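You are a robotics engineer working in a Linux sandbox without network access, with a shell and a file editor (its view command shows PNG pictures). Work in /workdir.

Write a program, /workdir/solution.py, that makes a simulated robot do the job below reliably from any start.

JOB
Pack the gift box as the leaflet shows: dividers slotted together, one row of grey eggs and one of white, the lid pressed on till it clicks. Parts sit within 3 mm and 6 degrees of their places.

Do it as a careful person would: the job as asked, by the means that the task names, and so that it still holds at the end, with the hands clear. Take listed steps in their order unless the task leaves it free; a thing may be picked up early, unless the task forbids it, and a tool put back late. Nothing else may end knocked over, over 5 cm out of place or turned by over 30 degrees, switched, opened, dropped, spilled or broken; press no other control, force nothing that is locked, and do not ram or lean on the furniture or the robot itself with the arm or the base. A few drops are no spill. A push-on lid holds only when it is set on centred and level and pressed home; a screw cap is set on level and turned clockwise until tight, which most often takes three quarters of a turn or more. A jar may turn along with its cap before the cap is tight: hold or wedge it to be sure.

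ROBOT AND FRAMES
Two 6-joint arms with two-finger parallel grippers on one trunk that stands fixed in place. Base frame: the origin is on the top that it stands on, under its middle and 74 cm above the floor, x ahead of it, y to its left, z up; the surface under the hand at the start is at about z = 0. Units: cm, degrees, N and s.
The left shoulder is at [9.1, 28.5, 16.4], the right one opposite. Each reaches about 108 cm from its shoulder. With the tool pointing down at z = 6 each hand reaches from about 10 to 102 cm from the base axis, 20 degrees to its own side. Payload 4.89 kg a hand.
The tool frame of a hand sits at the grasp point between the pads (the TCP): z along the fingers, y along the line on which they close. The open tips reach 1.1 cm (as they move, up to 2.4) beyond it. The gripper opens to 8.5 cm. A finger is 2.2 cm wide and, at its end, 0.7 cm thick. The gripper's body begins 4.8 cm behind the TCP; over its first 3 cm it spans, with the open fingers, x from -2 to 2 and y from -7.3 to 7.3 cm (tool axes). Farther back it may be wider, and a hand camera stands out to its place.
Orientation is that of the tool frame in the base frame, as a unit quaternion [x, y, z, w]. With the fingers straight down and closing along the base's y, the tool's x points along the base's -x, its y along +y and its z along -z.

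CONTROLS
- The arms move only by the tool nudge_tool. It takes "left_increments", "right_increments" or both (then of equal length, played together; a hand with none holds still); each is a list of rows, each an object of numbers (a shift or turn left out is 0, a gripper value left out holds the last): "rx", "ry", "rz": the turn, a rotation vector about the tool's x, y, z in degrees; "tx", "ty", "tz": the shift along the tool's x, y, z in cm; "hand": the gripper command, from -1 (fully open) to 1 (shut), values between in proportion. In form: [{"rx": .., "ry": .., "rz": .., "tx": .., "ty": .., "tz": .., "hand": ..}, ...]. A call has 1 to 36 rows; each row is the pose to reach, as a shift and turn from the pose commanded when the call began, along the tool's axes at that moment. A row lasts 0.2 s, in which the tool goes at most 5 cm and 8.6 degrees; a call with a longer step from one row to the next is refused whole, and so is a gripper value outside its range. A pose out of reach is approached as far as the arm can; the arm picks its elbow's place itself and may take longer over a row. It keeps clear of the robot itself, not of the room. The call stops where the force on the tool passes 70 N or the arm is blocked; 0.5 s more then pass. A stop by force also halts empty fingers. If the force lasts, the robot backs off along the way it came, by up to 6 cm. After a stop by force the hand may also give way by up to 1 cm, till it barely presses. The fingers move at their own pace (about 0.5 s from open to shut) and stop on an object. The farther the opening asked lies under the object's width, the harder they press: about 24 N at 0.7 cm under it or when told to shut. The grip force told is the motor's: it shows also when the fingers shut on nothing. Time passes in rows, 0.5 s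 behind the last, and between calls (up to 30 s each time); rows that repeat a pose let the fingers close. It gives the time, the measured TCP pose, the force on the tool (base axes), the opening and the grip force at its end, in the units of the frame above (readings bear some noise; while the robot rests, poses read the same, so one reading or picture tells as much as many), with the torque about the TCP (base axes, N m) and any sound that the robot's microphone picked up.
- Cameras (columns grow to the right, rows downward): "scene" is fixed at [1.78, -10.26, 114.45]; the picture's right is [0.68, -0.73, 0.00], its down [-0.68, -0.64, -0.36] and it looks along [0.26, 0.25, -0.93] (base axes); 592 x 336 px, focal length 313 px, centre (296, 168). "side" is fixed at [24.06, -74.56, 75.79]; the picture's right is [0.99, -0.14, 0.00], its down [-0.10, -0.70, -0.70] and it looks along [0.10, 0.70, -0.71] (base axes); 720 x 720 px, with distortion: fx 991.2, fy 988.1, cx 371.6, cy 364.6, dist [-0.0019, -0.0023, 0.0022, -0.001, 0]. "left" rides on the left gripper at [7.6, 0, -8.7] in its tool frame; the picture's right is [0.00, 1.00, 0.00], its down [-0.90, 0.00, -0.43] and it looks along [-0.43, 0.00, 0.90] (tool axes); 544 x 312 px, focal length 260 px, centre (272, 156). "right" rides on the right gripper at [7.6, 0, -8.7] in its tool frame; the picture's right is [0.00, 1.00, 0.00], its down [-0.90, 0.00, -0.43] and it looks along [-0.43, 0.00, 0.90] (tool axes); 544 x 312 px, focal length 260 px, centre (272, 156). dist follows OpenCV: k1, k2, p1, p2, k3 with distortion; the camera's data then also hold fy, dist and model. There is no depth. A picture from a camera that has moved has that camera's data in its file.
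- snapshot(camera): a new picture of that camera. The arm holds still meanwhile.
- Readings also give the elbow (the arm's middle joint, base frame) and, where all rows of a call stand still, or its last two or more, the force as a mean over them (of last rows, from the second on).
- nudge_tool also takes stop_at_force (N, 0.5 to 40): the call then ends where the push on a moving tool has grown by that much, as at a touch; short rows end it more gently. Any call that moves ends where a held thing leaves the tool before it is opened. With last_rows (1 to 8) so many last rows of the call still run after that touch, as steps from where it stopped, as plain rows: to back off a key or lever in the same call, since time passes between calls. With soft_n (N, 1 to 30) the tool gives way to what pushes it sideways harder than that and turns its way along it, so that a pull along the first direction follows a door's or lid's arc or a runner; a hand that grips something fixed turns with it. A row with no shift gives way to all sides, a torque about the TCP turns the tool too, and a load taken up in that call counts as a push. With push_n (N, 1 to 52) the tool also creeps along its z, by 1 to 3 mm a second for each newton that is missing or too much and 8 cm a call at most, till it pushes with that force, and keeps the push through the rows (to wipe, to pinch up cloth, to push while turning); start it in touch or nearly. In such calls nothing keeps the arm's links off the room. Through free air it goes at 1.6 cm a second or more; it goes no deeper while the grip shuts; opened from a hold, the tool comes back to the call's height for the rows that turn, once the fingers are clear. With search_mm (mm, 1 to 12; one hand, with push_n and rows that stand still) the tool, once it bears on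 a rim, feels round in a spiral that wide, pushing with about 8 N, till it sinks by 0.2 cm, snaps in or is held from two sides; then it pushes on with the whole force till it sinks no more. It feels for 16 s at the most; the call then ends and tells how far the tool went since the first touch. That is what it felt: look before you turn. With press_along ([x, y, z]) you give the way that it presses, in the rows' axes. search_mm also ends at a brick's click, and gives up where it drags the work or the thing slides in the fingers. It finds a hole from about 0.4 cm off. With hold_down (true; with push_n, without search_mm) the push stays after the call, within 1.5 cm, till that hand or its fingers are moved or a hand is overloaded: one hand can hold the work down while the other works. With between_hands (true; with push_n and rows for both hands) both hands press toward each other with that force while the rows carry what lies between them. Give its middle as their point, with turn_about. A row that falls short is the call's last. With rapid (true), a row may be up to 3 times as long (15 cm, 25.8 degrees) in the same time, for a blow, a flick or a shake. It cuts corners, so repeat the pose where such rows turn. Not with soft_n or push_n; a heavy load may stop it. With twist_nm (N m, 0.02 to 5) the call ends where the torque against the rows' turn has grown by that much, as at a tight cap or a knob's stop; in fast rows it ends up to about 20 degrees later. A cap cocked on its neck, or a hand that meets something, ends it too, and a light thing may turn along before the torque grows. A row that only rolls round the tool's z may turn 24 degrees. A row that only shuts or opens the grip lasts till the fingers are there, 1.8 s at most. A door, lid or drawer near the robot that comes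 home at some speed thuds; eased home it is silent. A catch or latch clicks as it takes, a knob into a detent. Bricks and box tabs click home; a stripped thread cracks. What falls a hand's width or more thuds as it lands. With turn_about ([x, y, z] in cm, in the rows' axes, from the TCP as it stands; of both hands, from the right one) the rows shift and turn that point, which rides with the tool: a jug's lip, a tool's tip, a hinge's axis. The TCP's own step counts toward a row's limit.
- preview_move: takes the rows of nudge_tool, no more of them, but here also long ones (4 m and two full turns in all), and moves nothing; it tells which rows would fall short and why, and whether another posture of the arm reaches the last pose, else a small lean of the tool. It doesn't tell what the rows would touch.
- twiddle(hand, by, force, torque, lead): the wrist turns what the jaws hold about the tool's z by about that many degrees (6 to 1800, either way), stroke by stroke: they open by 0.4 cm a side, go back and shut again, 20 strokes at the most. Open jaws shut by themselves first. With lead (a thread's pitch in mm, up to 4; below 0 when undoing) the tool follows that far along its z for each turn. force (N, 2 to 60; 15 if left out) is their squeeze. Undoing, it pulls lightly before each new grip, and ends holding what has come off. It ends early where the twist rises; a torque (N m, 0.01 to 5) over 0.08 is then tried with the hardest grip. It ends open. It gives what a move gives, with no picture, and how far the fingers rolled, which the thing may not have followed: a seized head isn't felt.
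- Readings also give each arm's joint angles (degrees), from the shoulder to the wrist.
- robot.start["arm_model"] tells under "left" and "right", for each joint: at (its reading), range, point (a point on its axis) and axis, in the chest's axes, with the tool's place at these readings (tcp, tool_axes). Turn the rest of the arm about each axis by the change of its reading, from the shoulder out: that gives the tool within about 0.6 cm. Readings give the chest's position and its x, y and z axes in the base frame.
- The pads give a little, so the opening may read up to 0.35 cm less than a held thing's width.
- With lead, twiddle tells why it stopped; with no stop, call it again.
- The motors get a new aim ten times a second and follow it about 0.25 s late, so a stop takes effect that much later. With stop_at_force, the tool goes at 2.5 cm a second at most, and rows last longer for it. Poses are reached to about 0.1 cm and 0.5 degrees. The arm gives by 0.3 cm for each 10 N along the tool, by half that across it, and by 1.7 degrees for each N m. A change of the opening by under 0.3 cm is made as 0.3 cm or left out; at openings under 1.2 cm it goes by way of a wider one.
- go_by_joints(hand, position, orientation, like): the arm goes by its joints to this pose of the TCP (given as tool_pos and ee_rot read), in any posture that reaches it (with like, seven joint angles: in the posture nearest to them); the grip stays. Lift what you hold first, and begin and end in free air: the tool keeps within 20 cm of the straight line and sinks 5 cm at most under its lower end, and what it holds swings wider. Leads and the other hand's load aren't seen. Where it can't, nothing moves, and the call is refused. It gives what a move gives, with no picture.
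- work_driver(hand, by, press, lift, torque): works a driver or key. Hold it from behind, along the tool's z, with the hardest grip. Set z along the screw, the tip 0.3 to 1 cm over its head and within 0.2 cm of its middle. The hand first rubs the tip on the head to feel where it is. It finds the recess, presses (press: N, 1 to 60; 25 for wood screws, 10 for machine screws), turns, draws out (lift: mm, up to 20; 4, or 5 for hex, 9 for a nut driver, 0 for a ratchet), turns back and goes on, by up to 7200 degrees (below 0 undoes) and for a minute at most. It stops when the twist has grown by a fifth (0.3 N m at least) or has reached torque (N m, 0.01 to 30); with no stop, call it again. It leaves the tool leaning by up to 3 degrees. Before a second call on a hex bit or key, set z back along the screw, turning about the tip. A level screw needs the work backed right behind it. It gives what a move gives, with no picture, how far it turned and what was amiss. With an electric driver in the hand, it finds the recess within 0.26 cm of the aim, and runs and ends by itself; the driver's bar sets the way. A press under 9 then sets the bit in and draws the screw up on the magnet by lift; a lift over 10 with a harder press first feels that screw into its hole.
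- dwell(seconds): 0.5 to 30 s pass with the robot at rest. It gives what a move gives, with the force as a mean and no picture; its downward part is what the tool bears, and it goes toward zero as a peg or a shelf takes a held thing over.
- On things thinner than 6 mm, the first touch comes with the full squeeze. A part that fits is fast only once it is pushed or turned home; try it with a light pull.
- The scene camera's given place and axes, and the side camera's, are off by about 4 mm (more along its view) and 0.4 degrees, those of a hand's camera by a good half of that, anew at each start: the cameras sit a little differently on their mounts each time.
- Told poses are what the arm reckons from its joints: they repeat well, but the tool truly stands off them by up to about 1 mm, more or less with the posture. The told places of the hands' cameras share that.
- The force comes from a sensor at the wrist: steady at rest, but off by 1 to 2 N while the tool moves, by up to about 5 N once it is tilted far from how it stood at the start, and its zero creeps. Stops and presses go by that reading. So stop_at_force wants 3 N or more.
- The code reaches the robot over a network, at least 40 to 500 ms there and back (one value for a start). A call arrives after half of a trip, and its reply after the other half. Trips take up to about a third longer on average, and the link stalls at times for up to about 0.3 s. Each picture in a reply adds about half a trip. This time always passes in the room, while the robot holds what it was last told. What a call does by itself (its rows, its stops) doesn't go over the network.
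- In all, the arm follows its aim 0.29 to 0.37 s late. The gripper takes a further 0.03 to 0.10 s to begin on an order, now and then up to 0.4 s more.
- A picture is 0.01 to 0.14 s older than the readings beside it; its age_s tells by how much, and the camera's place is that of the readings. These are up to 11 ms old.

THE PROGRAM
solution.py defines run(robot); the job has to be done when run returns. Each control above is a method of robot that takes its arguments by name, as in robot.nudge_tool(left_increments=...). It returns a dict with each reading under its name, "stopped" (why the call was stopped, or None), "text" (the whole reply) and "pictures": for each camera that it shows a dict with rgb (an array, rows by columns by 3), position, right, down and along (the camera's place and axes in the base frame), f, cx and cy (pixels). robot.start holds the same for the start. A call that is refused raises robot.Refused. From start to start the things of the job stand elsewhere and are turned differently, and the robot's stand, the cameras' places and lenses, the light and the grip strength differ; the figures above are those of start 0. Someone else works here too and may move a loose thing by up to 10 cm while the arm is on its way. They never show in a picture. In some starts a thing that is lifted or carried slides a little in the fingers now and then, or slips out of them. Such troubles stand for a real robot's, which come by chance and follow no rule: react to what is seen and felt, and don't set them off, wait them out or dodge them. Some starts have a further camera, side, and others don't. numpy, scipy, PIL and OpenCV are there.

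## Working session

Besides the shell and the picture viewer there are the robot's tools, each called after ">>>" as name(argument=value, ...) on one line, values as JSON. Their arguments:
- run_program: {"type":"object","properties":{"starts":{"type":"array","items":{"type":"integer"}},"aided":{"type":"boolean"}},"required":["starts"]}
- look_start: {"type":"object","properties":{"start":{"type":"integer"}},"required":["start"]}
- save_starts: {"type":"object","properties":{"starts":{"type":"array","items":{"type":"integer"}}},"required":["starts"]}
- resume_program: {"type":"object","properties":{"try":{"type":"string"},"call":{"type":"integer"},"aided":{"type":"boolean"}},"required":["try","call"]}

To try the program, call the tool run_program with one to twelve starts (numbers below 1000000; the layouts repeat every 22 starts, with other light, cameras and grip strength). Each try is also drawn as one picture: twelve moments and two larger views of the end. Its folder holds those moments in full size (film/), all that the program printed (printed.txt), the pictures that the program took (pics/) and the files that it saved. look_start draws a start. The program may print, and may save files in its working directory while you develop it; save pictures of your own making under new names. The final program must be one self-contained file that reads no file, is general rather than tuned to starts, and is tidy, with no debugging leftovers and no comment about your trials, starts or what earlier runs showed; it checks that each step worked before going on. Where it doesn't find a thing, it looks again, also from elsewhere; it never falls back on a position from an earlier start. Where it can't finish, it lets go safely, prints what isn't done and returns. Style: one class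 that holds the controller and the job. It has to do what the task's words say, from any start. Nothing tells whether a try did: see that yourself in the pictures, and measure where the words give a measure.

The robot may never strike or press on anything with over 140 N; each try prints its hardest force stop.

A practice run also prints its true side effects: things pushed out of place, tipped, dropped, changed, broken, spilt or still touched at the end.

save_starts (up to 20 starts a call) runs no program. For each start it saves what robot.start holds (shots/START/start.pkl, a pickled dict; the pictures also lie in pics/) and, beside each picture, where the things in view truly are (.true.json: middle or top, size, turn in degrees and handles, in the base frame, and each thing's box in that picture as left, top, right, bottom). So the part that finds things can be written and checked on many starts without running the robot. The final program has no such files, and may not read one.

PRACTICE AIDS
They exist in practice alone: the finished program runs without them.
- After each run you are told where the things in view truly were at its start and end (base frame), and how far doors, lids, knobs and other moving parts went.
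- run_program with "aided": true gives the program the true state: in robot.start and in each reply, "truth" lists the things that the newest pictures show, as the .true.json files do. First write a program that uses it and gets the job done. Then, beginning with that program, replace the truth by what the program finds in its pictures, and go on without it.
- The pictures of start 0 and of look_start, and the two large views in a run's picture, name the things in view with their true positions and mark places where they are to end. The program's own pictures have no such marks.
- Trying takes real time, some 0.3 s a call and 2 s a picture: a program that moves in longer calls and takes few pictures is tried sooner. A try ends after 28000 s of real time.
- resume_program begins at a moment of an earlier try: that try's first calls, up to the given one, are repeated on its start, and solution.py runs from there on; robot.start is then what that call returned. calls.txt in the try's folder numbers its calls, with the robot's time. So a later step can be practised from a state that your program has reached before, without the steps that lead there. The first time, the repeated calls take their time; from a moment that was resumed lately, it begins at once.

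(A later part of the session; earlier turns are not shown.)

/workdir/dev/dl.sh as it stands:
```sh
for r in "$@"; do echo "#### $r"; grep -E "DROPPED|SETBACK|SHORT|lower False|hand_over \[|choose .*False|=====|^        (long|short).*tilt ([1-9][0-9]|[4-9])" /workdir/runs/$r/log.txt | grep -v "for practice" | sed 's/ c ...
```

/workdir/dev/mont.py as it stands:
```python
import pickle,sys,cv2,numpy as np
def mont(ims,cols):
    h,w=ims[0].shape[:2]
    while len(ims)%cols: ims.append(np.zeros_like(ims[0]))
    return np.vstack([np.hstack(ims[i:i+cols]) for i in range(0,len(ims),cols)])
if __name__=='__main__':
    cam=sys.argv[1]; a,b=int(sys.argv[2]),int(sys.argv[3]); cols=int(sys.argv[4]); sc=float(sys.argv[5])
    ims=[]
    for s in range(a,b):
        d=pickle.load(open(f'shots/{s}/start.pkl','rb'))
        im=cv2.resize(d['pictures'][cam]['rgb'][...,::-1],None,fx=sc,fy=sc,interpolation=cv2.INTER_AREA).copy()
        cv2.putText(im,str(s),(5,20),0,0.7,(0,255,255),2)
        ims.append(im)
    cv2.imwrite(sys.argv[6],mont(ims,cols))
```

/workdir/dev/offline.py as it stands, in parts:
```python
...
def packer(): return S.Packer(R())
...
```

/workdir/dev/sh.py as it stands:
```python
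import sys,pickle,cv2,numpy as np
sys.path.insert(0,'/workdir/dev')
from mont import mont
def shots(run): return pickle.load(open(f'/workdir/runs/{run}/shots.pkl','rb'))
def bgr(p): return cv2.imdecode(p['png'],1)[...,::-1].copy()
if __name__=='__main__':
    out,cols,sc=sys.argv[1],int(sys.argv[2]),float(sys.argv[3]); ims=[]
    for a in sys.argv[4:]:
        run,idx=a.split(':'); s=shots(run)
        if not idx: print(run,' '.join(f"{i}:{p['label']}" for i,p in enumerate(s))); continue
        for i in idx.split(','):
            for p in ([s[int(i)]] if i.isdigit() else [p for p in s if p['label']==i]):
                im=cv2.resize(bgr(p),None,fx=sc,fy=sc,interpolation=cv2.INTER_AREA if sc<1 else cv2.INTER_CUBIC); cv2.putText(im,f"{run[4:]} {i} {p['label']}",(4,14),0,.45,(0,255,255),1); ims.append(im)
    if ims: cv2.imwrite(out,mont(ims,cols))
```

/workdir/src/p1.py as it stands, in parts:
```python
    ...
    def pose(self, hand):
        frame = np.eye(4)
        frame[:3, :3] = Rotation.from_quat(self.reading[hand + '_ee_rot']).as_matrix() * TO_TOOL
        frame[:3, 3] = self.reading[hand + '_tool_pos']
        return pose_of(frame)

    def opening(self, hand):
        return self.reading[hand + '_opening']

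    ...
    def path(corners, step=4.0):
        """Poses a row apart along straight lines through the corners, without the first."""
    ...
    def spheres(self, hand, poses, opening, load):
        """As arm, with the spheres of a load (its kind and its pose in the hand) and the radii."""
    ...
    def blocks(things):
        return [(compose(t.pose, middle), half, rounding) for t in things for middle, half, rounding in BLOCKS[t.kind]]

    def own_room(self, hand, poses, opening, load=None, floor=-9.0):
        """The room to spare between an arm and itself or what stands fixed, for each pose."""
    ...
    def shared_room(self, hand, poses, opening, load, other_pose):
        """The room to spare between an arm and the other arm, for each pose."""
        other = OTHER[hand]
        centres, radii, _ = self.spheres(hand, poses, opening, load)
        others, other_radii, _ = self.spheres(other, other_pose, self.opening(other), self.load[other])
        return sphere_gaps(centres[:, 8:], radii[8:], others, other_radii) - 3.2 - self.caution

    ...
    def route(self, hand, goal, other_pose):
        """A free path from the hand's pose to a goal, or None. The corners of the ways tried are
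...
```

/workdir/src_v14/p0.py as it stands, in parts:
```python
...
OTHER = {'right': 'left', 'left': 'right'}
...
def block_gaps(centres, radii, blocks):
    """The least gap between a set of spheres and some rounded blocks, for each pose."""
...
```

>>> run_program(starts=[27,36,39,40,41,42,43,32], aided=true)

```text
start 27: the program ran to its end; ended at 1185 s after 495 calls; force stops 0; side effects: none; picture: runs/019_start27/film.png
truly, at the start (base frame, cm): gift box middle [25.5, -12.8, 1.7], turned -156.0 degrees; long divider middle [44.7, -35.2, 2.4], turned -79.0 degrees; short divider middle [36.5, -36.7, 2.4], turned -79.0 degrees; short divider middle [40.6, -35.9, 2.4], turned -79.0 degrees; grey duck egg middle [14.7, 15.9, 2.3], turned -61.0 degrees; grey duck egg middle [28.5, 9.5, 2.7], turned -90.0 degrees; grey duck egg middle [40.0, 34.7, 2.3], turned 100.0 degrees; white duck egg middle [48.8, 16.3, 2.3], turned -112.0 degrees; white duck egg middle [18.3, 29.9, 2.3], turned 49.0 degrees; white duck egg middle [43.8, -9.6, 2.3], turned -20.0 degrees; clear lid middle [23.5, -38.7, 3.1], turned -89.0 degrees; leaflet middle [62.5, -10.6, 13.3], turned -87.0 degrees; egg flat middle [32.2, 17.0, 0.6], turned -90.0 degrees; divider stand middle [40.6, -35.9, 1.0], turned -79.0 degrees
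truly, at the end (base frame, cm): gift box middle [25.6, -12.8, 1.7], turned -156.0 degrees; long divider middle [25.7, -12.8, 1.8], turned -156.0 degrees; short divider middle [28.5, -11.5, 1.8], turned -66.0 degrees; short divider middle [22.7, -14.0, 1.8], turned -69.0 degrees; grey duck egg middle [30.3, -7.8, 2.7], turned 22.0 degrees; grey duck egg middle [24.5, -10.3, 2.7], turned -156.0 degrees; grey duck egg middle [18.8, -12.8, 2.7], turned 24.0 degrees; white duck egg middle [20.9, -17.7, 2.7], turned -156.0 degrees; white duck egg middle [26.6, -15.2, 2.7], turned 24.0 degrees; white duck egg middle [32.3, -12.7, 2.7], turned 25.0 degrees; clear lid middle [25.6, -12.8, 5.1], turned -156.0 degrees; divider stand middle [40.4, -36.0, 1.0], turned -79.0 degrees; leaflet middle [60.6, -23.7, 13.3], turned -87.0 degrees; egg flat middle [32.2, 17.0, 0.6], turned -90.0 degrees

start 36: the program ran to its end; ended at 1999 s after 842 calls; force stops 0; side effects: none; picture: runs/019_start36/film.png
truly, at the start (base frame, cm): gift box middle [34.7, 2.3, 1.7], turned 102.0 degrees; long divider middle [47.5, -20.4, 2.4], turned -76.0 degrees; short divider middle [39.4, -22.4, 2.4], turned -76.0 degrees; short divider middle [43.4, -21.4, 2.4], turned -76.0 degrees; grey duck egg middle [43.2, 27.8, 2.3], turned -112.0 degrees; grey duck egg middle [15.3, 6.5, 2.3], turned 175.0 degrees; grey duck egg middle [45.4, 40.5, 2.3], turned 51.0 degrees; white duck egg middle [13.0, 29.6, 2.3], turned 96.0 degrees; white duck egg middle [20.5, 16.0, 2.3], turned 95.0 degrees; white duck egg middle [41.8, 50.2, 2.3], turned -48.0 degrees; clear lid middle [17.1, -17.0, 3.1], turned -104.0 degrees; leaflet middle [62.1, 7.9, 13.3], turned -88.0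 degrees; divider stand middle [43.4, -21.4, 1.0], turned -76.0 degrees; egg flat middle [32.2, 32.0, 0.6], turned -90.0 degrees
truly, at the end (base frame, cm): gift box middle [34.7, 2.4, 1.7], turned 101.0 degrees; long divider middle [34.7, 2.4, 1.8], turned -79.0 degrees; short divider middle [34.1, 5.5, 1.8], turned 14.0 degrees; short divider middle [35.4, -0.7, 1.8], turned 8.0 degrees; grey duck egg middle [33.3, -4.2, 2.7], turned -82.0 degrees; grey duck egg middle [30.9, 7.9, 2.7], turned 102.0 degrees; grey duck egg middle [32.0, 1.8, 2.7], turned 98.0 degrees; white duck egg middle [37.3, 2.9, 2.7], turned 98.0 degrees; white duck egg middle [38.6, -3.2, 2.7], turned 100.0 degrees; white duck egg middle [36.1, 9.0, 2.7], turned -81.0 degrees; clear lid middle [34.7, 2.4, 5.1], turned -79.0 degrees; leaflet middle [62.2, 7.9, 13.3], turned -88.0 degrees; divider stand middle [43.4, -21.4, 1.0], turned -76.0 degrees; egg flat middle [32.2, 32.0, 0.6], turned -90.0 degrees; purple lollipop middle [39.3, 91.0, 5.1], turned -90.0 degrees; orange lollipop middle [34.5, 91.0, 5.1], turned -90.0 degrees
Setback: the grey egg slipped out of the right hand.
Setback: the grey egg slipped out of the right hand.
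Setback: the grey egg slipped out of the right hand.
Setback: the grey egg slipped out of the right hand.
Setback: the grey egg slipped out of the right hand.

start 39: the program ran to its end; ended at 1176 s after 465 calls; force stops 0; side effects: eg preserved is still touched; picture: runs/019_start39/film.png
truly, at the start (base frame, cm): gift box middle [40.2, 7.3, 1.7], turned 1.0 degrees; long divider middle [42.6, -13.1, 2.4], turned -88.0 degrees; short divider middle [34.2, -13.4, 2.4], turned -88.0 degrees; short divider middle [38.4, -13.2, 2.4], turned -88.0 degrees; grey duck egg middle [15.4, 21.2, 2.3], turned -157.0 degrees; grey duck egg middle [14.8, 51.5, 2.3], turned -12.0 degrees; grey duck egg middle [21.8, 30.7, 2.3], turned 143.0 degrees; white duck egg middle [21.3, 5.9, 2.3], turned -86.0 degrees; white duck egg middle [35.0, 29.3, 2.7], turned 103.0 degrees; white duck egg middle [48.5, 22.9, 2.3], turned -115.0 degrees; clear lid middle [15.0, -11.5, 3.1], turned 106.0 degrees; leaflet middle [64.1, 9.4, 13.3], turned -92.0 degrees; divider stand middle [38.4, -13.2, 1.0], turned -88.0 degrees; egg flat middle [33.0, 38.5, 0.6], turned -104.0 degrees
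truly, at the end (base frame, cm): gift box middle [36.9, 7.9, 1.7], turned 8.0 degrees; long divider middle [37.0, 7.9, 1.8], turned 8.0 degrees; short divider middle [40.1, 8.4, 1.8], turned -88.0 degrees; short divider middle [33.9, 7.5, 1.8], turned -82.0 degrees; grey duck egg middle [30.4, 9.7, 2.7], turned -170.0 degrees; grey duck egg middle [12.4, 52.1, 2.5], turned -1.0 degrees; grey duck egg middle [42.9, 11.2, 2.7], turned -170.0 degrees; white duck egg middle [21.3, 5.9, 2.3], turned -86.0 degrees; white duck egg middle [24.5, 35.0, 2.7], turned 122.0 degrees; white duck egg middle [42.9, 29.5, 2.3], turned 90.0 degrees; clear lid middle [15.0, -11.5, 3.1], turned 106.0 degrees; egg flat middle [21.1, 43.5, 0.6], turned -91.0 degrees; leaflet middle [45.7, 59.1, 13.3], turned -113.0 degrees
Setback: the right arm fell short.
Setback: the grey egg is no longer where it was seen.
Setback: the grey egg is no longer where it was seen.
Setback: the right arm fell short.
Setback: the right arm fell short.
Setback: the right arm fell short.
Setback: the right arm fell short.
Setback: the grey egg does not go into its place.
Setback: the grey egg does not go into its place.
Setback: the left arm fell short.
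Setback: the left arm fell short.
Setback: the left arm fell short.
Setback: the left arm fell short.
Setback: the left arm fell short.
Setback: the left arm fell short.
Setback: the left arm fell short.
Setback: the left arm fell short.
Setback: the left arm fell short.
Setback: the left arm fell short.
Setback: the left arm fell short.
Setback: the left arm fell short.
Setback: the left arm fell short.
Not done: grey egg, white egg, white egg, white egg, lid
Setback: the left arm fell short.
Setback: the left arm fell short.
Setback: the left arm fell short.

start 40: the program ran to its end; ended at 1302 s after 520 calls; force stops 0; side effects: none; picture: runs/019_start40/film.png
truly, at the start (base frame, cm): gift box middle [21.8, 1.4, 1.7], turned 21.0 degrees; long divider middle [43.2, -23.4, 2.4], turned -88.0 degrees; short divider middle [34.8, -23.7, 2.4], turned -88.0 degrees; short divider middle [39.0, -23.6, 2.4], turned -88.0 degrees; grey duck egg middle [50.3, 26.0, 2.3], turned 53.0 degrees; grey duck egg middle [41.7, 7.0, 2.3], turned -43.0 degrees; grey duck egg middle [35.5, 46.8, 2.3], turned 162.0 degrees; white duck egg middle [14.3, 18.3, 2.3], turned -132.0 degrees; white duck egg middle [54.8, 36.7, 2.3], turned 109.0 degrees; white duck egg middle [19.0, 26.8, 2.3], turned 167.0 degrees; clear lid middle [11.6, -24.9, 3.1], turned 1.0 degrees; leaflet middle [62.7, -2.4, 13.3], turned -87.0 degrees; divider stand middle [39.0, -23.6, 1.0], turned -88.0 degrees
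truly, at the end (base frame, cm): gift box middle [21.8, 1.4, 1.7], turned 22.0 degrees; long divider middle [21.8, 1.4, 1.8], turned -158.0 degrees; short divider middle [24.7, 2.5, 1.8], turned -68.0 degrees; short divider middle [18.9, 0.2, 1.8], turned -69.0 degrees; grey duck egg middle [26.7, 6.3, 2.7], turned 22.0 degrees; grey duck egg middle [14.9, 1.6, 2.7], turned -156.0 degrees; grey duck egg middle [20.8, 3.9, 2.7], turned -162.0 degrees; white duck egg middle [28.4, 1.2, 2.7], turned -158.0 degrees; white duck egg middle [16.9, -3.4, 2.7], turned 21.0 degrees; white duck egg middle [22.7, -1.1, 2.7], turned -156.0 degrees; clear lid middle [21.8, 1.4, 5.1], turned 22.0 degrees; divider stand middle [38.9, -23.6, 1.0], turned -88.0 degrees; egg flat middle [32.2, 27.0, 0.6], turned -90.0 degrees; leaflet middle [62.7, -2.4, 13.3], turned -87.0 degrees
Setback: the left arm fell short.

start 41: the program ran to its end; ended at 1172 s after 458 calls; force stops 0; side effects: none; picture: runs/019_start41/film.png
truly, at the start (base frame, cm): gift box middle [37.8, -3.1, 1.7], turned 177.0 degrees; long divider middle [46.7, -25.5, 2.4], turned -67.0 degrees; short divider middle [38.9, -28.8, 2.4], turned -67.0 degrees; short divider middle [42.8, -27.2, 2.4], turned -67.0 degrees; grey duck egg middle [28.5, 39.9, 2.3], turned -87.0 degrees; grey duck egg middle [45.4, 19.2, 2.3], turned 112.0 degrees; grey duck egg middle [53.8, 22.5, 2.3], turned 117.0 degrees; white duck egg middle [20.1, -8.7, 2.3], turned 81.0 degrees; white duck egg middle [24.2, 9.8, 2.7], turned -60.0 degrees; white duck egg middle [46.8, 9.6, 2.3], turned 144.0 degrees; clear lid middle [24.4, -30.1, 3.1], turned 115.0 degrees; leaflet middle [63.9, -8.1, 13.3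], turned -90.0 degrees; divider stand middle [42.8, -27.2, 1.0], turned -67.0 degrees; egg flat middle [28.2, 17.4, 0.6], turned -92.0 degrees
truly, at the end (base frame, cm): gift box middle [38.1, -3.2, 1.7], turned 177.0 degrees; long divider middle [38.1, -3.2, 1.8], turned -3.0 degrees; short divider middle [41.2, -3.4, 1.8], turned -93.0 degrees; short divider middle [34.9, -3.0, 1.8], turned -93.0 degrees; grey duck egg middle [37.9, -5.8, 2.7], turned -3.0 degrees; grey duck egg middle [31.7, -5.5, 2.7], turned 179.0 degrees; grey duck egg middle [44.1, -6.1, 2.7], turned 174.0 degrees; white duck egg middle [38.2, -0.5, 2.7], turned 0.0 degrees; white duck egg middle [44.4, -0.9, 2.7], turned -1.0 degrees; white duck egg middle [31.9, -0.2, 2.7], turned 177.0 degrees; clear lid middle [38.1, -3.2, 5.1], turned 177.0 degrees; divider stand middle [42.9, -27.2, 1.0], turned -66.0 degrees; leaflet middle [63.9, -8.1, 13.3], turned -90.0 degrees; egg flat middle [28.2, 17.4, 0.6], turned -92.0 degrees; purple lollipop middle [39.4, 85.9, 5.1], turned -90.0 degrees; orange lollipop middle [34.6, 85.9, 5.1], turned -90.0 degrees

start 42: the program ran to its end; ended at 1066 s after 461 calls; force stops 0; side effects: none; picture: runs/019_start42/film.png
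truly, at the start (base frame, cm): gift box middle [21.4, -3.4, 1.7], turned 63.0 degrees; long divider middle [48.0, -23.4, 2.4], turned -63.0 degrees; short divider middle [40.5, -27.2, 2.4], turned -63.0 degrees; short divider middle [44.3, -25.3, 2.4], turned -63.0 degrees; grey duck egg middle [47.2, 21.7, 2.3], turned 52.0 degrees; grey duck egg middle [46.1, -2.0, 2.3], turned -91.0 degrees; grey duck egg middle [36.8, 3.9, 2.3], turned -21.0 degrees; white duck egg middle [36.7, -4.4, 2.3], turned 97.0 degrees; white duck egg middle [49.4, 34.9, 2.3], turned 101.0 degrees; white duck egg middle [15.7, 21.6, 2.3], turned -127.0 degrees; clear lid middle [22.9, -29.4, 3.1], turned -61.0 degrees; leaflet middle [64.0, -3.4, 13.3], turned -89.0 degrees; egg flat middle [32.2, 27.0, 0.6], turned -90.0 degrees; divider stand middle [44.3, -25.3, 1.0], turned -63.0 degrees
truly, at the end (base frame, cm): gift box middle [21.6, -3.2, 1.7], turned 62.0 degrees; long divider middle [21.6, -3.2, 1.8], turned -117.0 degrees; short divider middle [20.1, -5.9, 1.8], turned -28.0 degrees; short divider middle [23.1, -0.4, 1.8], turned -27.0 degrees; grey duck egg middle [23.9, -4.4, 2.7], turned 60.0 degrees; grey duck egg middle [21.0, -10.0, 2.7], turned -117.0 degrees; grey duck egg middle [26.8, 1.1, 2.7], turned 62.0 degrees; white duck egg middle [16.2, -7.5, 2.7], turned 64.0 degrees; white duck egg middle [19.1, -2.0, 2.7], turned -121.0 degrees; white duck egg middle [22.0, 3.5, 2.7], turned -119.0 degrees; clear lid middle [21.6, -3.2, 5.1], turned -118.0 degrees; divider stand middle [44.3, -25.3, 1.0], turned -63.0 degrees; egg flat middle [32.2, 27.0, 0.6], turned -90.0 degrees; leaflet middle [64.0, -3.4, 13.3], turned -89.0 degrees; purple lollipop middle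 [39.3, 86.0, 5.1], turned -90.0 degrees; orange lollipop middle [34.5, 86.0, 5.1], turned -90.0 degrees

start 43: the program ran to its end; ended at 1159 s after 460 calls; force stops 0; side effects: none; picture: runs/019_start43/film.png
truly, at the start (base frame, cm): gift box middle [38.9, 1.7, 1.7], turned 22.0 degrees; long divider middle [48.5, -27.4, 2.4], turned -65.0 degrees; short divider middle [40.9, -31.0, 2.4], turned -65.0 degrees; short divider middle [44.7, -29.2, 2.4], turned -65.0 degrees; grey duck egg middle [30.8, 44.3, 2.3], turned 144.0 degrees; grey duck egg middle [14.9, 9.4, 2.3], turned -22.0 degrees; grey duck egg middle [43.7, 17.5, 2.3], turned -155.0 degrees; white duck egg middle [23.1, -2.2, 2.3], turned 79.0 degrees; white duck egg middle [17.1, 27.8, 2.3], turned -160.0 degrees; white duck egg middle [51.0, 35.3, 2.3], turned -95.0 degrees; clear lid middle [17.0, -21.6, 3.1], turned 22.0 degrees; leaflet middle [64.1, 0.0, 13.3], turned -90.0 degrees; divider stand middle [44.7, -29.2, 1.0], turned -65.0 degrees
truly, at the end (base frame, cm): gift box middle [38.9, 1.7, 1.7], turned 22.0 degrees; long divider middle [38.9, 1.7, 1.8], turned 22.0 degrees; short divider middle [41.7, 2.9, 1.8], turned -68.0 degrees; short divider middle [36.0, 0.6, 1.8], turned -68.0 degrees; grey duck egg middle [37.8, 4.2, 2.7], turned -157.0 degrees; grey duck egg middle [43.6, 6.5, 2.7], turned 20.0 degrees; grey duck egg middle [32.0, 1.9, 2.7], turned -159.0 degrees; white duck egg middle [34.2, -3.1, 2.7], turned 22.0 degrees; white duck egg middle [45.6, 1.6, 2.7], turned -160.0 degrees; white duck egg middle [39.9, -0.7, 2.7], turned -156.0 degrees; clear lid middle [38.9, 1.7, 5.1], turned 22.0 degrees; leaflet middle [65.1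, -0.5, 13.3], turned -91.0 degrees; divider stand middle [44.7, -29.2, 1.0], turned -65.0 degrees; egg flat middle [32.2, 27.0, 0.6], turned -90.0 degrees

start 32: the program ran to its end; ended at 1364 s after 579 calls; force stops 0; side effects: none; picture: runs/019_start32/film.png
truly, at the start (base frame, cm): gift box middle [19.0, 1.6, 1.7], turned 3.0 degrees; long divider middle [52.2, -18.2, 2.4], turned -103.0 degrees; short divider middle [44.0, -16.3, 2.4], turned -103.0 degrees; short divider middle [48.1, -17.3, 2.4], turned -103.0 degrees; grey duck egg middle [12.8, 21.9, 2.3], turned -121.0 degrees; grey duck egg middle [20.5, 32.2, 2.3], turned 111.0 degrees; grey duck egg middle [42.9, 4.8, 2.3], turned -68.0 degrees; white duck egg middle [45.5, 47.6, 2.3], turned 107.0 degrees; white duck egg middle [34.9, 15.8, 2.3], turned -137.0 degrees; white duck egg middle [44.4, 26.4, 2.3], turned 118.0 degrees; clear lid middle [16.7, -19.6, 3.1], turned -1.0 degrees; leaflet middle [62.3, 14.7, 13.3], turned -92.0 degrees; divider stand middle [48.1, -17.3, 1.0], turned -103.0 degrees; egg flat middle [32.2, 37.0, 0.6], turned -90.0 degrees
truly, at the end (base frame, cm): gift box middle [19.4, 1.6, 1.7], turned 3.0 degrees; long divider middle [19.3, 1.5, 1.8], turned 3.0 degrees; short divider middle [16.2, 1.4, 1.8], turned -87.0 degrees; short divider middle [22.5, 1.7, 1.8], turned -85.0 degrees; grey duck egg middle [19.1, 4.3, 2.7], turned -178.0 degrees; grey duck egg middle [25.4, 4.5, 2.7], turned -177.0 degrees; grey duck egg middle [12.9, 3.9, 2.7], turned -178.0 degrees; white duck egg middle [19.5, -1.0, 2.7], turned -178.0 degrees; white duck egg middle [25.6, -0.8, 2.7], turned -177.0 degrees; white duck egg middle [13.4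, -1.4, 2.7], turned 2.0 degrees; clear lid middle [19.4, 1.6, 5.1], turned 3.0 degrees; divider stand middle [48.3, -17.4, 1.0], turned -105.0 degrees
```

```bash
cd /workdir; cat > dev/moved.py <<'E'
import sys; sys.path.insert(0,'/workdir/dev')
from offline import *
for run in sys.argv[1:]:
    sh=shots(run); last={}; out=[]
    for i,s in enumerate(sh):
        for t in s['reading']['truth'] or []:
            if t['name'] in('leaflet','egg flat','divider stand','gift box'):
                c=np.r_[t['centre'][:2],t['yaw']]; o=last.setdefault(t['name'],(c,i))
                if np.hypot(*(c-o[0])[:2])>(0.25 if t['name']=='leaflet' else .7): out.append(f"   {t['name']} p{o[1]}..{i} t{s['reading']['time']:.0f} {s['label']} {o[0]} -> {c}"); last[t['name']]=(c,i)
                else: last[t['name']]=(o[0],i)
    print(run,*out[:6],sep='\n')
E
python3 dev/moved.py 019_start{27,39,43,32,36,40,41,42}; grep -E "survey \[|NO LEAF" runs/019_start{27,39,43}/log.txt | cut -c1-120; grep -E "SHORT" runs/019_start39/log.txt | head -3 | cut -c1-520;  grep -E "SHORT" runs/019_start40/log.txt | head -3 | cut -c1-520
```

```text
019_start27
   leaflet p147..148 t1123 fill/approach [ 62.5 -10.6 -87. ] -> [ 60.6 -23.7 -87. ]
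019_start39
   gift box p90..91 t774 fill/survey [40.2  7.3  1. ] -> [36.9  8.   8. ]
   leaflet p82..91 t774 fill/survey [ 64.1   9.4 -92. ] -> [  45.7   59.1 -113. ]
   egg flat p82..96 t790 fill/survey [  33.    38.5 -104. ] -> [ 21.1  43.5 -91. ]
019_start43
   leaflet p104..105 t834 fill/approach [ 64.1   0.  -90. ] -> [ 65.1  -0.5 -91. ]
019_start32
019_start36
019_start40
019_start41
019_start42
runs/019_start27/log.txt:  80.2 c38 p14 survey [52.9 -11.5 0.0 3.2 0.0 0.0] cpu 40
runs/019_start39/log.txt:  82.4 c37 p14 survey [54.5 9.6 0.0 -0.8 0.0 0.0] cpu 22
runs/019_start39/log.txt: 795.7 c290 p97 survey [54.5 9.6 0.0 -0.8 0.0 0.0] cpu 20
runs/019_start43/log.txt:  87.0 c38 p14 survey [54.5 0.7 0.0 0.4 0.0 0.0] cpu 13
 416.2 c157 p51     SHORT right from [49 8 17 -177 -25 -0] to [14 25 16 -66 -25 0] at [21 23 16 -18 -25 -0] other [26 81 40 80 -0 0] own [9.22 8.22 7.20] shared [-0.40 -1.15 -1.76] [74.3, 29.1, 0.0, 83.6, 111.5, 115.1, 92.3] [-79.9, -9.2, 0.0, 90.5, 81.5, 90.1, 0.1] 'time: 416.2\nleft_tool_pos: [26.49, 81.05, 40.03]\nleft_ee_rot: [-0.643, 0.765, 0.001, 0.0]\nleft_force: [0.8, 0.3, -0.5]\nleft_torque: [-0.02, 0.11, 0.0]\nleft_opening: 8.53\nleft_grasp_force: 0.0\nleft_joint angles: [-79.9, -9.2, 0.0, 90.5, 81.5, 90.
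 752.4 c273 p90     SHORT right from [54 -56 24 41 -12 -0] to [17 47 16 115 -25 0] at [20 44 17 113 -25 -0] other [50 40 40 15 -0 0] own [4.75 3.05] shared [-1.77 -4.57] [67.2, 46.1, 0.0, 58.9, 122.8, 72.5, -43.1] [-14.8, -9.2, 0.0, 91.0, 81.8, 90.3, 0.1] 'time: 752.4\nleft_tool_pos: [50.01, 39.88, 39.74]\nleft_ee_rot: [-0.13, 0.992, 0.003, 0.0]\nleft_force: [-0.2, 0.4, -0.1]\nleft_torque: [-0.04, -0.02, 0.02]\nleft_opening: 8.53\nleft_grasp_force: 0.1\nleft_joint angles: [-14.8, -9.2, 0.0, 91.0, 81.8, 90.3, 0.1]\n
 757.8 c274 p90     SHORT right from [20 44 17 113 -25 -0] to [18 40 24 68 -12 0] at [20 44 17 113 -25 0] other [50 40 40 15 -0 0] own [4.78 4.69 4.60] shared [-2.97 -3.18 -3.25] [67.2, 46.0, 0.0, 59.0, 122.9, 72.3, -43.2] [-14.7, -9.2, 0.0, 91.0, 81.8, 90.3, 0.1] 'time: 757.8\nleft_tool_pos: [50.03, 39.86, 39.74]\nleft_ee_rot: [-0.13, 0.992, 0.003, 0.0]\nleft_force: [-0.2, 0.4, -0.3]\nleft_torque: [-0.05, -0.01, 0.02]\nleft_opening: 8.53\nleft_grasp_force: 0.1\nleft_joint angles: [-14.7, -9.2, 0.0, 91.0, 81.8, 90.
 612.3 c244 p76     SHORT left from [27 81 40 80 -0 0] to [37 51 16 -109 -25 0] at [33 70 40 11 -9 0] other [25 11 19 111 12 0] own [9.58 9.95 10.38] shared [0.78 0.61 0.51] [-71.4, -20.7, 0.0, 100.4, 84.3, 82.2, -60.1] [60.6, 16.0, 0.0, 94.3, 102.4, 99.4, -50.2] 'time: 612.3\nleft_tool_pos: [33.13, 70.22, 40.06]\nleft_ee_rot: [-0.096, 0.992, 0.008, 0.079]\nleft_force: [-0.6, 0.1, -0.2]\nleft_torque: [0.0, -0.07, 0.0]\nleft_opening: 8.52\nleft_grasp_force: 0.0\nleft_joint angles: [-71.4, -20.7, 0.0, 100.4, 84.3, 82
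```

View /workdir/runs/019_start39/film.png

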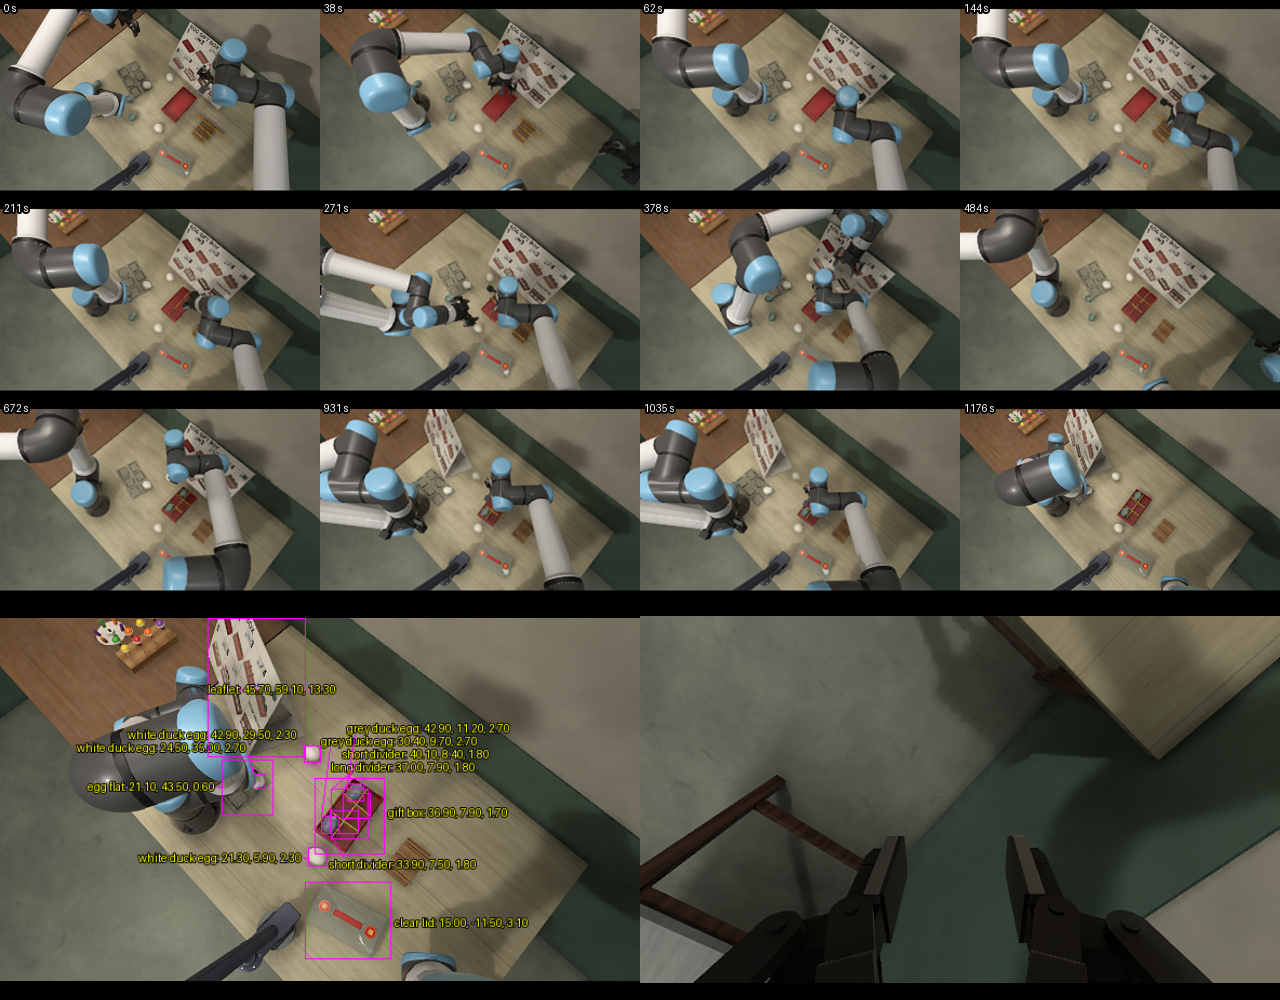

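```bash
cd /workdir; grep -E "SHORT left" runs/019_start39/log.txt | head -4 | cut -c1-250; grep -E "choose|SETBACK" runs/019_start39/log.txt | sed -n 4,24p | sed 's/ cpu [0-9]*$//; s/  */ /g' | cut -c1-130; cat > /tmp/t.py <<'E'
import sys; sys.path.insert(0,'/workdir/dev')
from offline import *
for run,i in (('019_start27',147),('019_start43',104)):
    sh=shots(run); p=packer(); p.reading=sh[i+1]['reading']; hand=sh[i+1]['hand']; goal=p.pose(hand); op=p.pose(S.OTHER[hand]); opening=p.opening(hand)
    p.leaflet=[t for s in sh[:7] for t in map(S.true_thing,s['reading']['truth']) if t and t.kind=='leaflet'][0]
    p.reading=dict(sh[i]['reading']); p.reading[hand+'_opening']=opening
    print(run,sh[i]['label'],sh[i]['hand'],hand,p.pose(hand),goal,'other',p.pose(S.OTHER[hand]),op)
    for h,g,o in ((hand,goal,op),(S.OTHER[hand],op,p.pose(hand))):
        path=p.route(h,g,o); c,r,_=p.spheres(h,path,opening,None)
        print(h,'leaflet',S.block_gaps(c[:,14:],r[14:],p.blocks([p.leaflet])).min().round(1),'own ends',p.own_room(h,path[[0,-1]],opening,None,6.5),'shared',p.shared_room(h,path[[0,-1]],opening,None,o))
E
python3 /tmp/t.py
```

```text
1159.7 c450 p145     SHORT left from [14 52 4 18 36 0] to [16 53 11 18 36 0] at [14 52 4 18 36 0] other [43 -66 40 -50 -0 -0] own [0.30 0.09 0.81] shared [30.82 28.99 28.87] [-66.7, -18.7, 0.0, 156.2, 112.0, 116.1, -42.5] [-49.8, -9.3, 0.0, 90.7, 81.
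1160.8 c451 p145     SHORT left from [14 52 4 18 36 0] to [14 52 16 18 36 0] at [14 52 4 18 36 0] other [43 -66 40 -50 -0 -0] own [0.21 0.05 0.13] shared [30.28 28.31 26.75] [-66.7, -18.7, 0.0, 156.1, 112.0, 116.1, -42.5] [-49.8, -9.3, 0.0, 90.7, 81.
1161.9 c452 p145     SHORT left from [14 52 4 18 36 0] to [14 52 16 18 36 0] at [14 52 4 18 36 0] other [43 -66 40 -50 -0 -0] own [0.21 0.05 0.13] shared [30.28 28.31 26.75] [-66.7, -18.7, 0.0, 156.1, 112.0, 116.1, -42.5] [-49.8, -9.3, 0.0, 90.7, 81.
1163.0 c453 p145     SHORT left from [14 52 4 18 36 0] to [14 52 16 18 36 0] at [14 52 4 18 36 0] other [43 -66 40 -50 -0 -0] own [0.21 0.05 0.13] shared [30.28 28.31 26.75] [-66.7, -18.7, 0.0, 156.1, 112.0, 116.1, -42.5] [-49.8, -9.3, 0.0, 90.7, 81.
 401.8 c154 p51 choose grey right grip [0.0 0.0 1.9 0.0 0.0 0.0] play 2.0 cost -8.3 direct True
 416.2 c157 p51 SETBACK in ['fill', 'find_slope'] the right arm fell short
 441.1 c166 p54 choose grey right grip [0.0 0.0 1.9 0.0 0.0 0.0] play 2.0 cost -8.3 direct True
 471.2 c172 p56 choose grey right grip [0.0 0.0 1.9 0.0 0.0 0.0] play 2.0 cost -8.3 direct True
 478.4 c175 p57 SETBACK in ['fill', 'approach'] the grey egg is no longer where it was seen
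 498.4 c182 p60 choose grey right grip [0.0 0.0 1.9 0.0 0.0 0.0] play 2.0 cost -8.3 direct True
 525.9 c188 p62 choose grey right grip [0.0 0.0 1.9 0.0 0.0 0.0] play 2.0 cost -8.3 direct True
 589.2 c217 p71 choose grey right grip [0.0 0.0 1.9 180.0 0.0 0.0] play 2.0 cost -8.3 direct True
 602.8 c221 p73 choose grey right grip [0.0 0.0 1.9 180.0 0.0 0.0] play 2.0 cost -8.3 direct True
 671.8 c251 p82 choose grey right grip [0.0 0.0 1.9 0.0 0.0 0.0] play 2.0 cost -8.3 direct True
 689.1 c256 p84 choose grey right grip [0.0 0.0 1.9 0.0 0.0 0.0] play 2.0 cost -8.3 direct True
 694.8 c259 p85 choose grey right grip [0.0 0.0 1.9 0.0 0.0 0.0] play 2.0 cost -8.3 direct True
 699.4 c262 p86 choose grey right grip [0.0 0.0 1.9 0.0 0.0 0.0] play 2.0 cost -8.3 direct True
 704.6 c265 p87 SETBACK in ['fill', 'approach'] the grey egg is no longer where it was seen
 717.5 c271 p90 choose grey left grip [0.8 0.7 1.5 -140.0 -36.0 0.0] play 2.0 cost 0.7 direct True
 752.4 c273 p90 SETBACK in ['fill', 'find_slope'] the right arm fell short
 757.8 c274 p90 SETBACK in ['fill', 'study'] the right arm fell short
 763.8 c275 p90 SETBACK in ['fill', 'study'] the right arm fell short
 769.8 c276 p90 SETBACK in ['fill', 'study'] the right arm fell short
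 795.7 c290 p97 choose grey right grip [0.0 0.0 3.0 0.0 0.0 0.0] play 2.0 cost 4.8 direct True
 834.7 c296 p99 choose grey right grip [0.0 0.0 3.0 0.0 0.0 0.0] play 2.0 cost -1.3 direct True
019_start27 fill/misfit right left [-17.5   79.23  39.88 139.87   0.14  -0.29] [ 23.65 -38.73  16.55 -88.22  -0.17   0.48] other [ 24.63 -10.87  18.65 113.95  11.82  -0.15] [ -30.65  -66.32   39.95 -164.26   -0.14    0.21]
left leaflet 1.1 own ends [9.27 3.66] shared [64.2   2.52]
right leaflet 19.1 own ends [6.32 9.65] shared [37.08 65.01]
019_start43 fill/find_slope right left [-17.56  79.18  39.96 140.12  -0.29  -0.14] [50.87 35.45 14.31 86.84  0.09  0.4 ] other [ 53.87  32.04  16.35 130.28 -25.05  -0.23] [ 43.23 -65.53  40.09 -50.31  -0.1    0.05]
left leaflet 13.6 own ends [10.18  6.01] shared [50.63 39.89]
right leaflet -0.0 own ends [ 3.74 10.31] shared [34.83 50.63]
```

```bash
cd /workdir; awk '($1+0>440 && $1+0<500) || ($1+0>670 && $1+0<720) || ($1+0>1100 && $1+0<1160)' runs/019_start39/log.txt | grep -v "locate\|measure" | sed 's/ cpu [0-9]*$//; s/  */ /g' | cut -c1-150; grep -A12 "c166 p54 take_stock" runs/019_start39/log.txt | grep grey; tail -5 runs/019_start39/calls.txt | cut -c1-400
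```

```text
 441.1 c166 p54 take_stock 
 441.1 c166 p54 choose grey right grip [0.0 0.0 1.9 0.0 0.0 0.0] play 2.0 cost -8.3 direct True
 471.2 c172 p56 fill/find_slope grey n2 NO 0.54 [52.3 -53.0 2.4 46.6 -14.7 5.9] err [4.97 -82.71 0.20 23.56] tilt 0
 471.2 c172 p56 choose grey right grip [0.0 0.0 1.9 0.0 0.0 0.0] play 2.0 cost -8.3 direct True
 478.4 c175 p57 fill/approach grey n1 NO 0.58 [51.9 -53.4 2.4 86.1 0.0 0.0] err [4.48 -82.97 0.12 63.14] tilt 0
 478.4 c175 p57 SETBACK in ['fill', 'approach'] the grey egg is no longer where it was seen
 498.4 c182 p60 take_stock 
 498.4 c182 p60 choose grey right grip [0.0 0.0 1.9 0.0 0.0 0.0] play 2.0 cost -8.3 direct True
 671.8 c251 p82 fill/misfit box n2 OK 0.88 [40.1 7.3 0.0 2.0 0.0 0.0] err [-0.12 -0.02 0.00 -0.04] tilt 0
 671.8 c251 p82 fill/misfit grey n2 OK 1.00 [46.3 10.1 2.8 2.6 0.0 0.0] err [-0.05 0.08 0.13 0.59] tilt 0
 671.8 c251 p82 misfit grey 0.34 [0.10 -0.03 0.18 0.63 0.00 0.00] true [0.03 -0.14 0.05 0.00]
 671.8 c251 p82 fill ======== grey (6.26, 2.62) True
 671.8 c251 p82 choose grey right grip [0.0 0.0 1.9 0.0 0.0 0.0] play 2.0 cost -8.3 direct True
 689.1 c256 p84 fill/find_slope grey n2 NO 0.50 [59.0 -52.8 2.4 -15.3 -4.7 -0.5] err [10.37 -63.24 -0.28 -17.31] tilt 0
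 689.1 c256 p84 choose grey right grip [0.0 0.0 1.9 0.0 0.0 0.0] play 2.0 cost -8.3 direct True
 694.8 c259 p85 fill/approach grey n1 OK 0.63 [58.4 -53.3 2.4 -37.9 0.0 0.0] err [9.82 -63.72 -0.31 -39.93] tilt 0
 694.8 c259 p85 choose grey right grip [0.0 0.0 1.9 0.0 0.0 0.0] play 2.0 cost -8.3 direct True
 699.4 c262 p86 fill/approach grey n1 OK 0.68 [57.9 -53.4 2.4 -88.7 0.0 0.0] err [-9.29 63.73 -0.32 89.27] tilt 0
 699.4 c262 p86 choose grey right grip [0.0 0.0 1.9 0.0 0.0 0.0] play 2.0 cost -8.3 direct True
 704.6 c265 p87 fill/approach grey n1 NO 0.53 [57.8 -53.2 2.4 -1.3 0.0 0.0] err [9.19 -63.59 -0.30 -3.28] tilt 0
 704.6 c265 p87 SETBACK in ['fill', 'approach'] the grey egg is no longer where it was seen
 717.5 c271 p90 take_stock 
 717.5 c271 p90 choose grey left grip [0.8 0.7 1.5 -140.0 -36.0 0.0] play 2.0 cost 0.7 direct True
1103.0 c436 p141 fill/study box n3 OK 0.93 [36.8 7.9 0.0 8.8 0.0 0.0] err [-0.06 0.05 0.00 0.77] tilt 0
1103.0 c436 p141 take_stock 
1103.0 c436 p141 choose grey left grip [1.1 0.4 1.6 20.0 36.0 0.0] play 2.0 cost 2.2 direct True
1129.1 c438 p142 fill/find_slope grey n1 OK 0.98 [12.4 52.0 2.3 -3.9 -9.3 0.1] err [-0.13 -0.14 0.06 -2.91] tilt 8
1129.1 c438 p142 choose grey left grip [1.1 0.4 1.6 20.0 36.0 0.0] play 2.0 cost 3.1 direct True
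1147.1 c443 p143 fill/approach grey n1 OK 0.95 [12.4 52.1 2.2 -0.4 0.0 0.0] err [-0.08 -0.05 -0.08 0.62] tilt 8
1151.0 c445 p144 fill/grasp grey n1 OK 0.92 [12.5 52.1 2.2 -2.0 0.0 0.0] err [-0.04 -0.01 -0.05 -1.02] tilt 8
1156.1 c448 p145 fill/grasp grey n1 OK 0.84 [12.5 52.1 2.2 -3.2 0.0 0.0] err [-0.03 0.01 -0.02 -2.21] tilt 8
1158.6 c449 p145 grasp opening 4.53 [-0.04 -0.00 -1.86 -25.81 -33.08 14.58]
1159.7 c450 p145 SHORT left from [14 52 4 18 36 0] to [16 53 11 18 36 0] at [14 52 4 18 36 0] other [43 -66 40 -50 -0 -0] own [0.30 0.09 0.81] shared 
1159.7 c450 p145 SETBACK in ['fill', 'lift'] the left arm fell short
        grey [15.0 51.0 2.3 -20.1 0.0 0.0] err [0.33 -0.47 0.01 -8.11] tilt 0
        grey [52.2 -52.6 2.4 74.6 0.0 0.0] err [5.03 -82.34 0.17 51.55] tilt 0
        grey [15.3 21.1 2.4 22.2 0.0 0.0] err [-0.13 -0.06 0.10 -0.85] tilt 0
        grey [21.7 30.6 2.3 -35.4 0.0 0.0] err [-0.03 -0.18 0.02 1.56] tilt 0 cpu 7
 441.1 c166 p54 choose grey right grip [0.0 0.0 1.9 0.0 0.0 0.0] play 2.0 cost -8.3 direct True cpu 4
 471.2 c172 p56     fill/find_slope grey n2 NO 0.54 [52.3 -53.0 2.4 46.6 -14.7 5.9] err [4.97 -82.71 0.20 23.56] tilt 0
 471.2 c172 p56 choose grey right grip [0.0 0.0 1.9 0.0 0.0 0.0] play 2.0 cost -8.3 direct True cpu 1
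 478.4 c175 p57     fill/approach grey n1 NO 0.58 [51.9 -53.4 2.4 86.1 0.0 0.0] err [4.48 -82.97 0.12 63.14] tilt 0
461 1171.9 s nudge_tool
462 1173.0 s nudge_tool
463 1174.2 s nudge_tool
464 1175.3 s nudge_tool
465 1176.4 s nudge_tool
```

```bash
cd /workdir; grep -B12 -m1 "slipped" runs/019_start36/log.txt | sed 's/ cpu [0-9]*$//; s/  */ /g' | cut -c1-150; grep -E "slipped|choose grey|grasp opening|find_slope grey" runs/019_start36/log.txt | sed -n 12,50p | sed 's/ cpu [0-9]*$//; s/  */ /g' | cut -c1-150
```

```text
 423.7 c177 p56 misfit/find_slope grey n2 OK 0.66 [33.3 -3.7 2.9 105.4 28.7 2.6] err [0.01 -0.03 0.18 5.36] tilt 31
 438.8 c183 p58 fill/misfit box n2 OK 0.95 [34.8 2.5 0.0 101.5 0.0 0.0] err [0.05 -0.03 0.00 -0.49] tilt 0
 438.8 c183 p58 fill/misfit grey n2 OK 0.83 [33.3 -3.6 2.9 98.9 28.7 -0.0] err [0.05 -0.02 0.15 -1.07] tilt 31
 438.8 c183 p58 misfit grey 4.78 [0.58 0.08 0.20 -2.58 28.67 -0.00] true [0.61 0.12 0.05 -2.00]
 438.8 c183 p58 choose grey right grip [-1.2 0.0 2.8 0.0 -24.0 0.0] play 2.0 cost 0.8 direct True
 456.1 c189 p60 fill/find_slope grey n2 OK 0.70 [33.3 -3.7 2.9 101.4 31.2 3.9] err [0.01 -0.02 0.23 1.43] tilt 31
 456.1 c189 p60 choose grey right grip [-1.2 0.0 2.8 0.0 -24.0 0.0] play 2.0 cost 0.4 direct True
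 463.5 c192 p61 fill/approach grey n1 OK 0.94 [33.3 -3.7 3.1 98.0 31.2 -0.0] err [-0.00 0.00 0.41 -1.99] tilt 31
 467.1 c194 p62 fill/grasp grey n1 OK 0.96 [33.3 -3.8 3.1 100.4 31.2 0.0] err [-0.06 -0.02 0.35 0.38] tilt 31
 471.4 c197 p63 fill/grasp grey n1 OK 0.85 [33.3 -3.7 2.8 100.0 31.2 0.0] err [-0.01 -0.03 0.13 0.01] tilt 31
 473.4 c198 p63 grasp opening 3.8 [0.03 0.00 -3.33 -0.31 24.43 0.18]
 474.7 c199 p63 stop ['lift'] right {} [33.29 -3.25 10.14 100.40 6.77 -0.12] stopped in row 3 (right hand): the held thing left the tool; the commande
 474.7 c199 p63 SETBACK in ['fill', 'lift'] the grey egg slipped out of the right hand
 473.4 c198 p63 grasp opening 3.8 [0.03 0.00 -3.33 -0.31 24.43 0.18]
 474.7 c199 p63 SETBACK in ['fill', 'lift'] the grey egg slipped out of the right hand
 512.9 c211 p68 misfit/find_slope grey n2 OK 0.64 [33.4 -3.7 2.8 -74.0 -29.4 -6.3] err [-0.14 0.14 0.12 7.97] tilt 31
 527.8 c217 p70 choose grey right grip [1.2 0.0 2.8 0.0 24.0 0.0] play 2.0 cost 0.2 direct True
 545.2 c223 p72 fill/find_slope grey n2 OK 0.68 [33.4 -3.8 2.9 -81.8 -27.1 0.1] err [-0.08 0.12 0.18 0.17] tilt 31
 545.2 c223 p72 choose grey right grip [1.2 0.0 2.8 0.0 24.0 0.0] play 2.0 cost 0.2 direct True
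 568.6 c233 p75 grasp opening 3.95 [0.02 -0.00 -3.26 3.85 -24.22 0.17]
 569.6 c234 p75 SETBACK in ['fill', 'lift'] the grey egg slipped out of the right hand
 599.8 c247 p80 misfit/find_slope grey n2 OK 0.73 [33.3 -3.9 2.8 103.2 26.1 5.6] err [0.03 -0.05 0.14 0.16] tilt 31
 614.8 c253 p82 choose grey right grip [-1.2 0.0 2.8 180.0 24.0 0.0] play 2.0 cost 1.5 direct True
 632.5 c259 p84 fill/find_slope grey n2 OK 0.68 [33.4 -3.8 2.8 104.2 26.1 14.0] err [0.06 -0.09 0.12 1.24] tilt 31
 632.5 c259 p84 choose grey right grip [-1.2 0.0 2.8 180.0 24.0 0.0] play 2.0 cost 0.9 direct True
 656.1 c269 p87 grasp opening 3.95 [0.05 -0.00 -3.24 177.92 23.80 0.14]
 657.1 c270 p87 SETBACK in ['fill', 'lift'] the grey egg slipped out of the right hand
 689.6 c283 p92 misfit/find_slope grey n2 OK 0.74 [33.3 -3.9 2.9 103.6 25.4 1.6] err [0.08 -0.05 0.16 1.63] tilt 31
 704.5 c289 p94 choose grey right grip [-1.2 0.0 2.8 180.0 24.0 0.0] play 2.0 cost 2.9 direct True
 721.9 c295 p96 fill/find_slope grey n2 OK 0.66 [33.3 -4.0 2.8 100.6 27.6 2.8] err [0.05 0.02 0.13 -1.42] tilt 31
 721.9 c295 p96 choose grey right grip [-1.2 0.0 2.8 180.0 24.0 0.0] play 2.0 cost 0.9 direct True
 745.4 c305 p99 grasp opening 3.93 [-0.02 -0.00 -3.25 -177.56 24.10 -0.25]
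 746.6 c306 p99 SETBACK in ['fill', 'lift'] the grey egg slipped out of the right hand
 830.5 c331 p108 misfit/find_slope grey n2 OK 0.75 [33.4 -4.0 2.8 102.7 26.2 29.2] err [0.04 -0.03 0.13 -2.26] tilt 31
 845.3 c337 p110 choose grey right grip [-1.2 0.0 2.8 180.0 24.0 0.0] play 2.0 cost 1.9 direct True
 862.8 c343 p112 fill/find_slope grey n2 OK 0.70 [33.4 -4.0 2.9 104.8 27.2 -8.0] err [0.03 0.03 0.17 -0.24] tilt 31
 862.8 c343 p112 choose grey right grip [-1.2 0.0 2.8 180.0 24.0 0.0] play 2.0 cost 0.3 direct True
 886.2 c353 p115 grasp opening 3.87 [0.06 0.00 -3.38 176.62 23.83 0.03]
 887.3 c354 p115 SETBACK in ['fill', 'lift'] the grey egg slipped out of the right hand
 917.5 c367 p120 misfit/find_slope grey n2 NO 0.58 [33.0 -3.9 2.4 -124.1 13.6 -9.4] err [-0.19 -0.38 -0.30 -49.09] tilt 31
 932.8 c373 p122 choose grey right grip [0.0 0.0 1.9 0.0 0.0 0.0] play 2.0 cost -8.3 direct True
 953.2 c379 p124 fill/find_slope grey n2 OK 0.85 [15.4 6.5 2.3 -2.4 -1.1 0.7] err [0.07 -0.02 0.01 2.56] tilt 0
 953.2 c379 p124 choose grey right grip [0.0 0.0 1.9 0.0 0.0 0.0] play 2.0 cost -8.3 direct True
 969.8 c388 p127 grasp opening 4.45 [0.07 -0.00 -2.05 0.01 0.11 -0.23]
 997.2 c402 p131 misfit/find_slope grey n2 OK 0.63 [31.1 8.0 2.8 -69.3 1.3 -4.3] err [-0.08 0.16 0.05 7.69] tilt 0
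1012.0 c408 p133 choose grey left grip [0.0 0.0 1.9 0.0 0.0 0.0] play 2.0 cost -7.1 direct True
1026.7 c413 p135 fill/find_slope grey n2 OK 0.92 [45.4 40.5 2.3 52.2 3.8 4.8] err [-0.00 -0.02 0.04 1.23] tilt 0
1026.7 c413 p135 choose grey left grip [0.0 0.0 1.9 0.0 0.0 0.0] play 2.0 cost -7.1 direct True
1058.4 c425 p138 grasp opening 4.45 [-0.08 -0.00 -1.95 -0.97 0.26 -0.01]
1091.9 c440 p142 misfit/find_slope grey n2 OK 0.67 [32.2 1.9 2.7 104.5 5.7 -5.3] err [0.02 -0.00 0.02 -0.50] tilt 0
1107.1 c446 p144 choose grey left grip [0.0 0.0 3.0 0.0 0.0 0.0] play 2.0 cost -1.0 direct True
1125.6 c455 p147 grasp opening 3.69 [0.08 0.00 -3.26 0.22 0.07 0.09]
```

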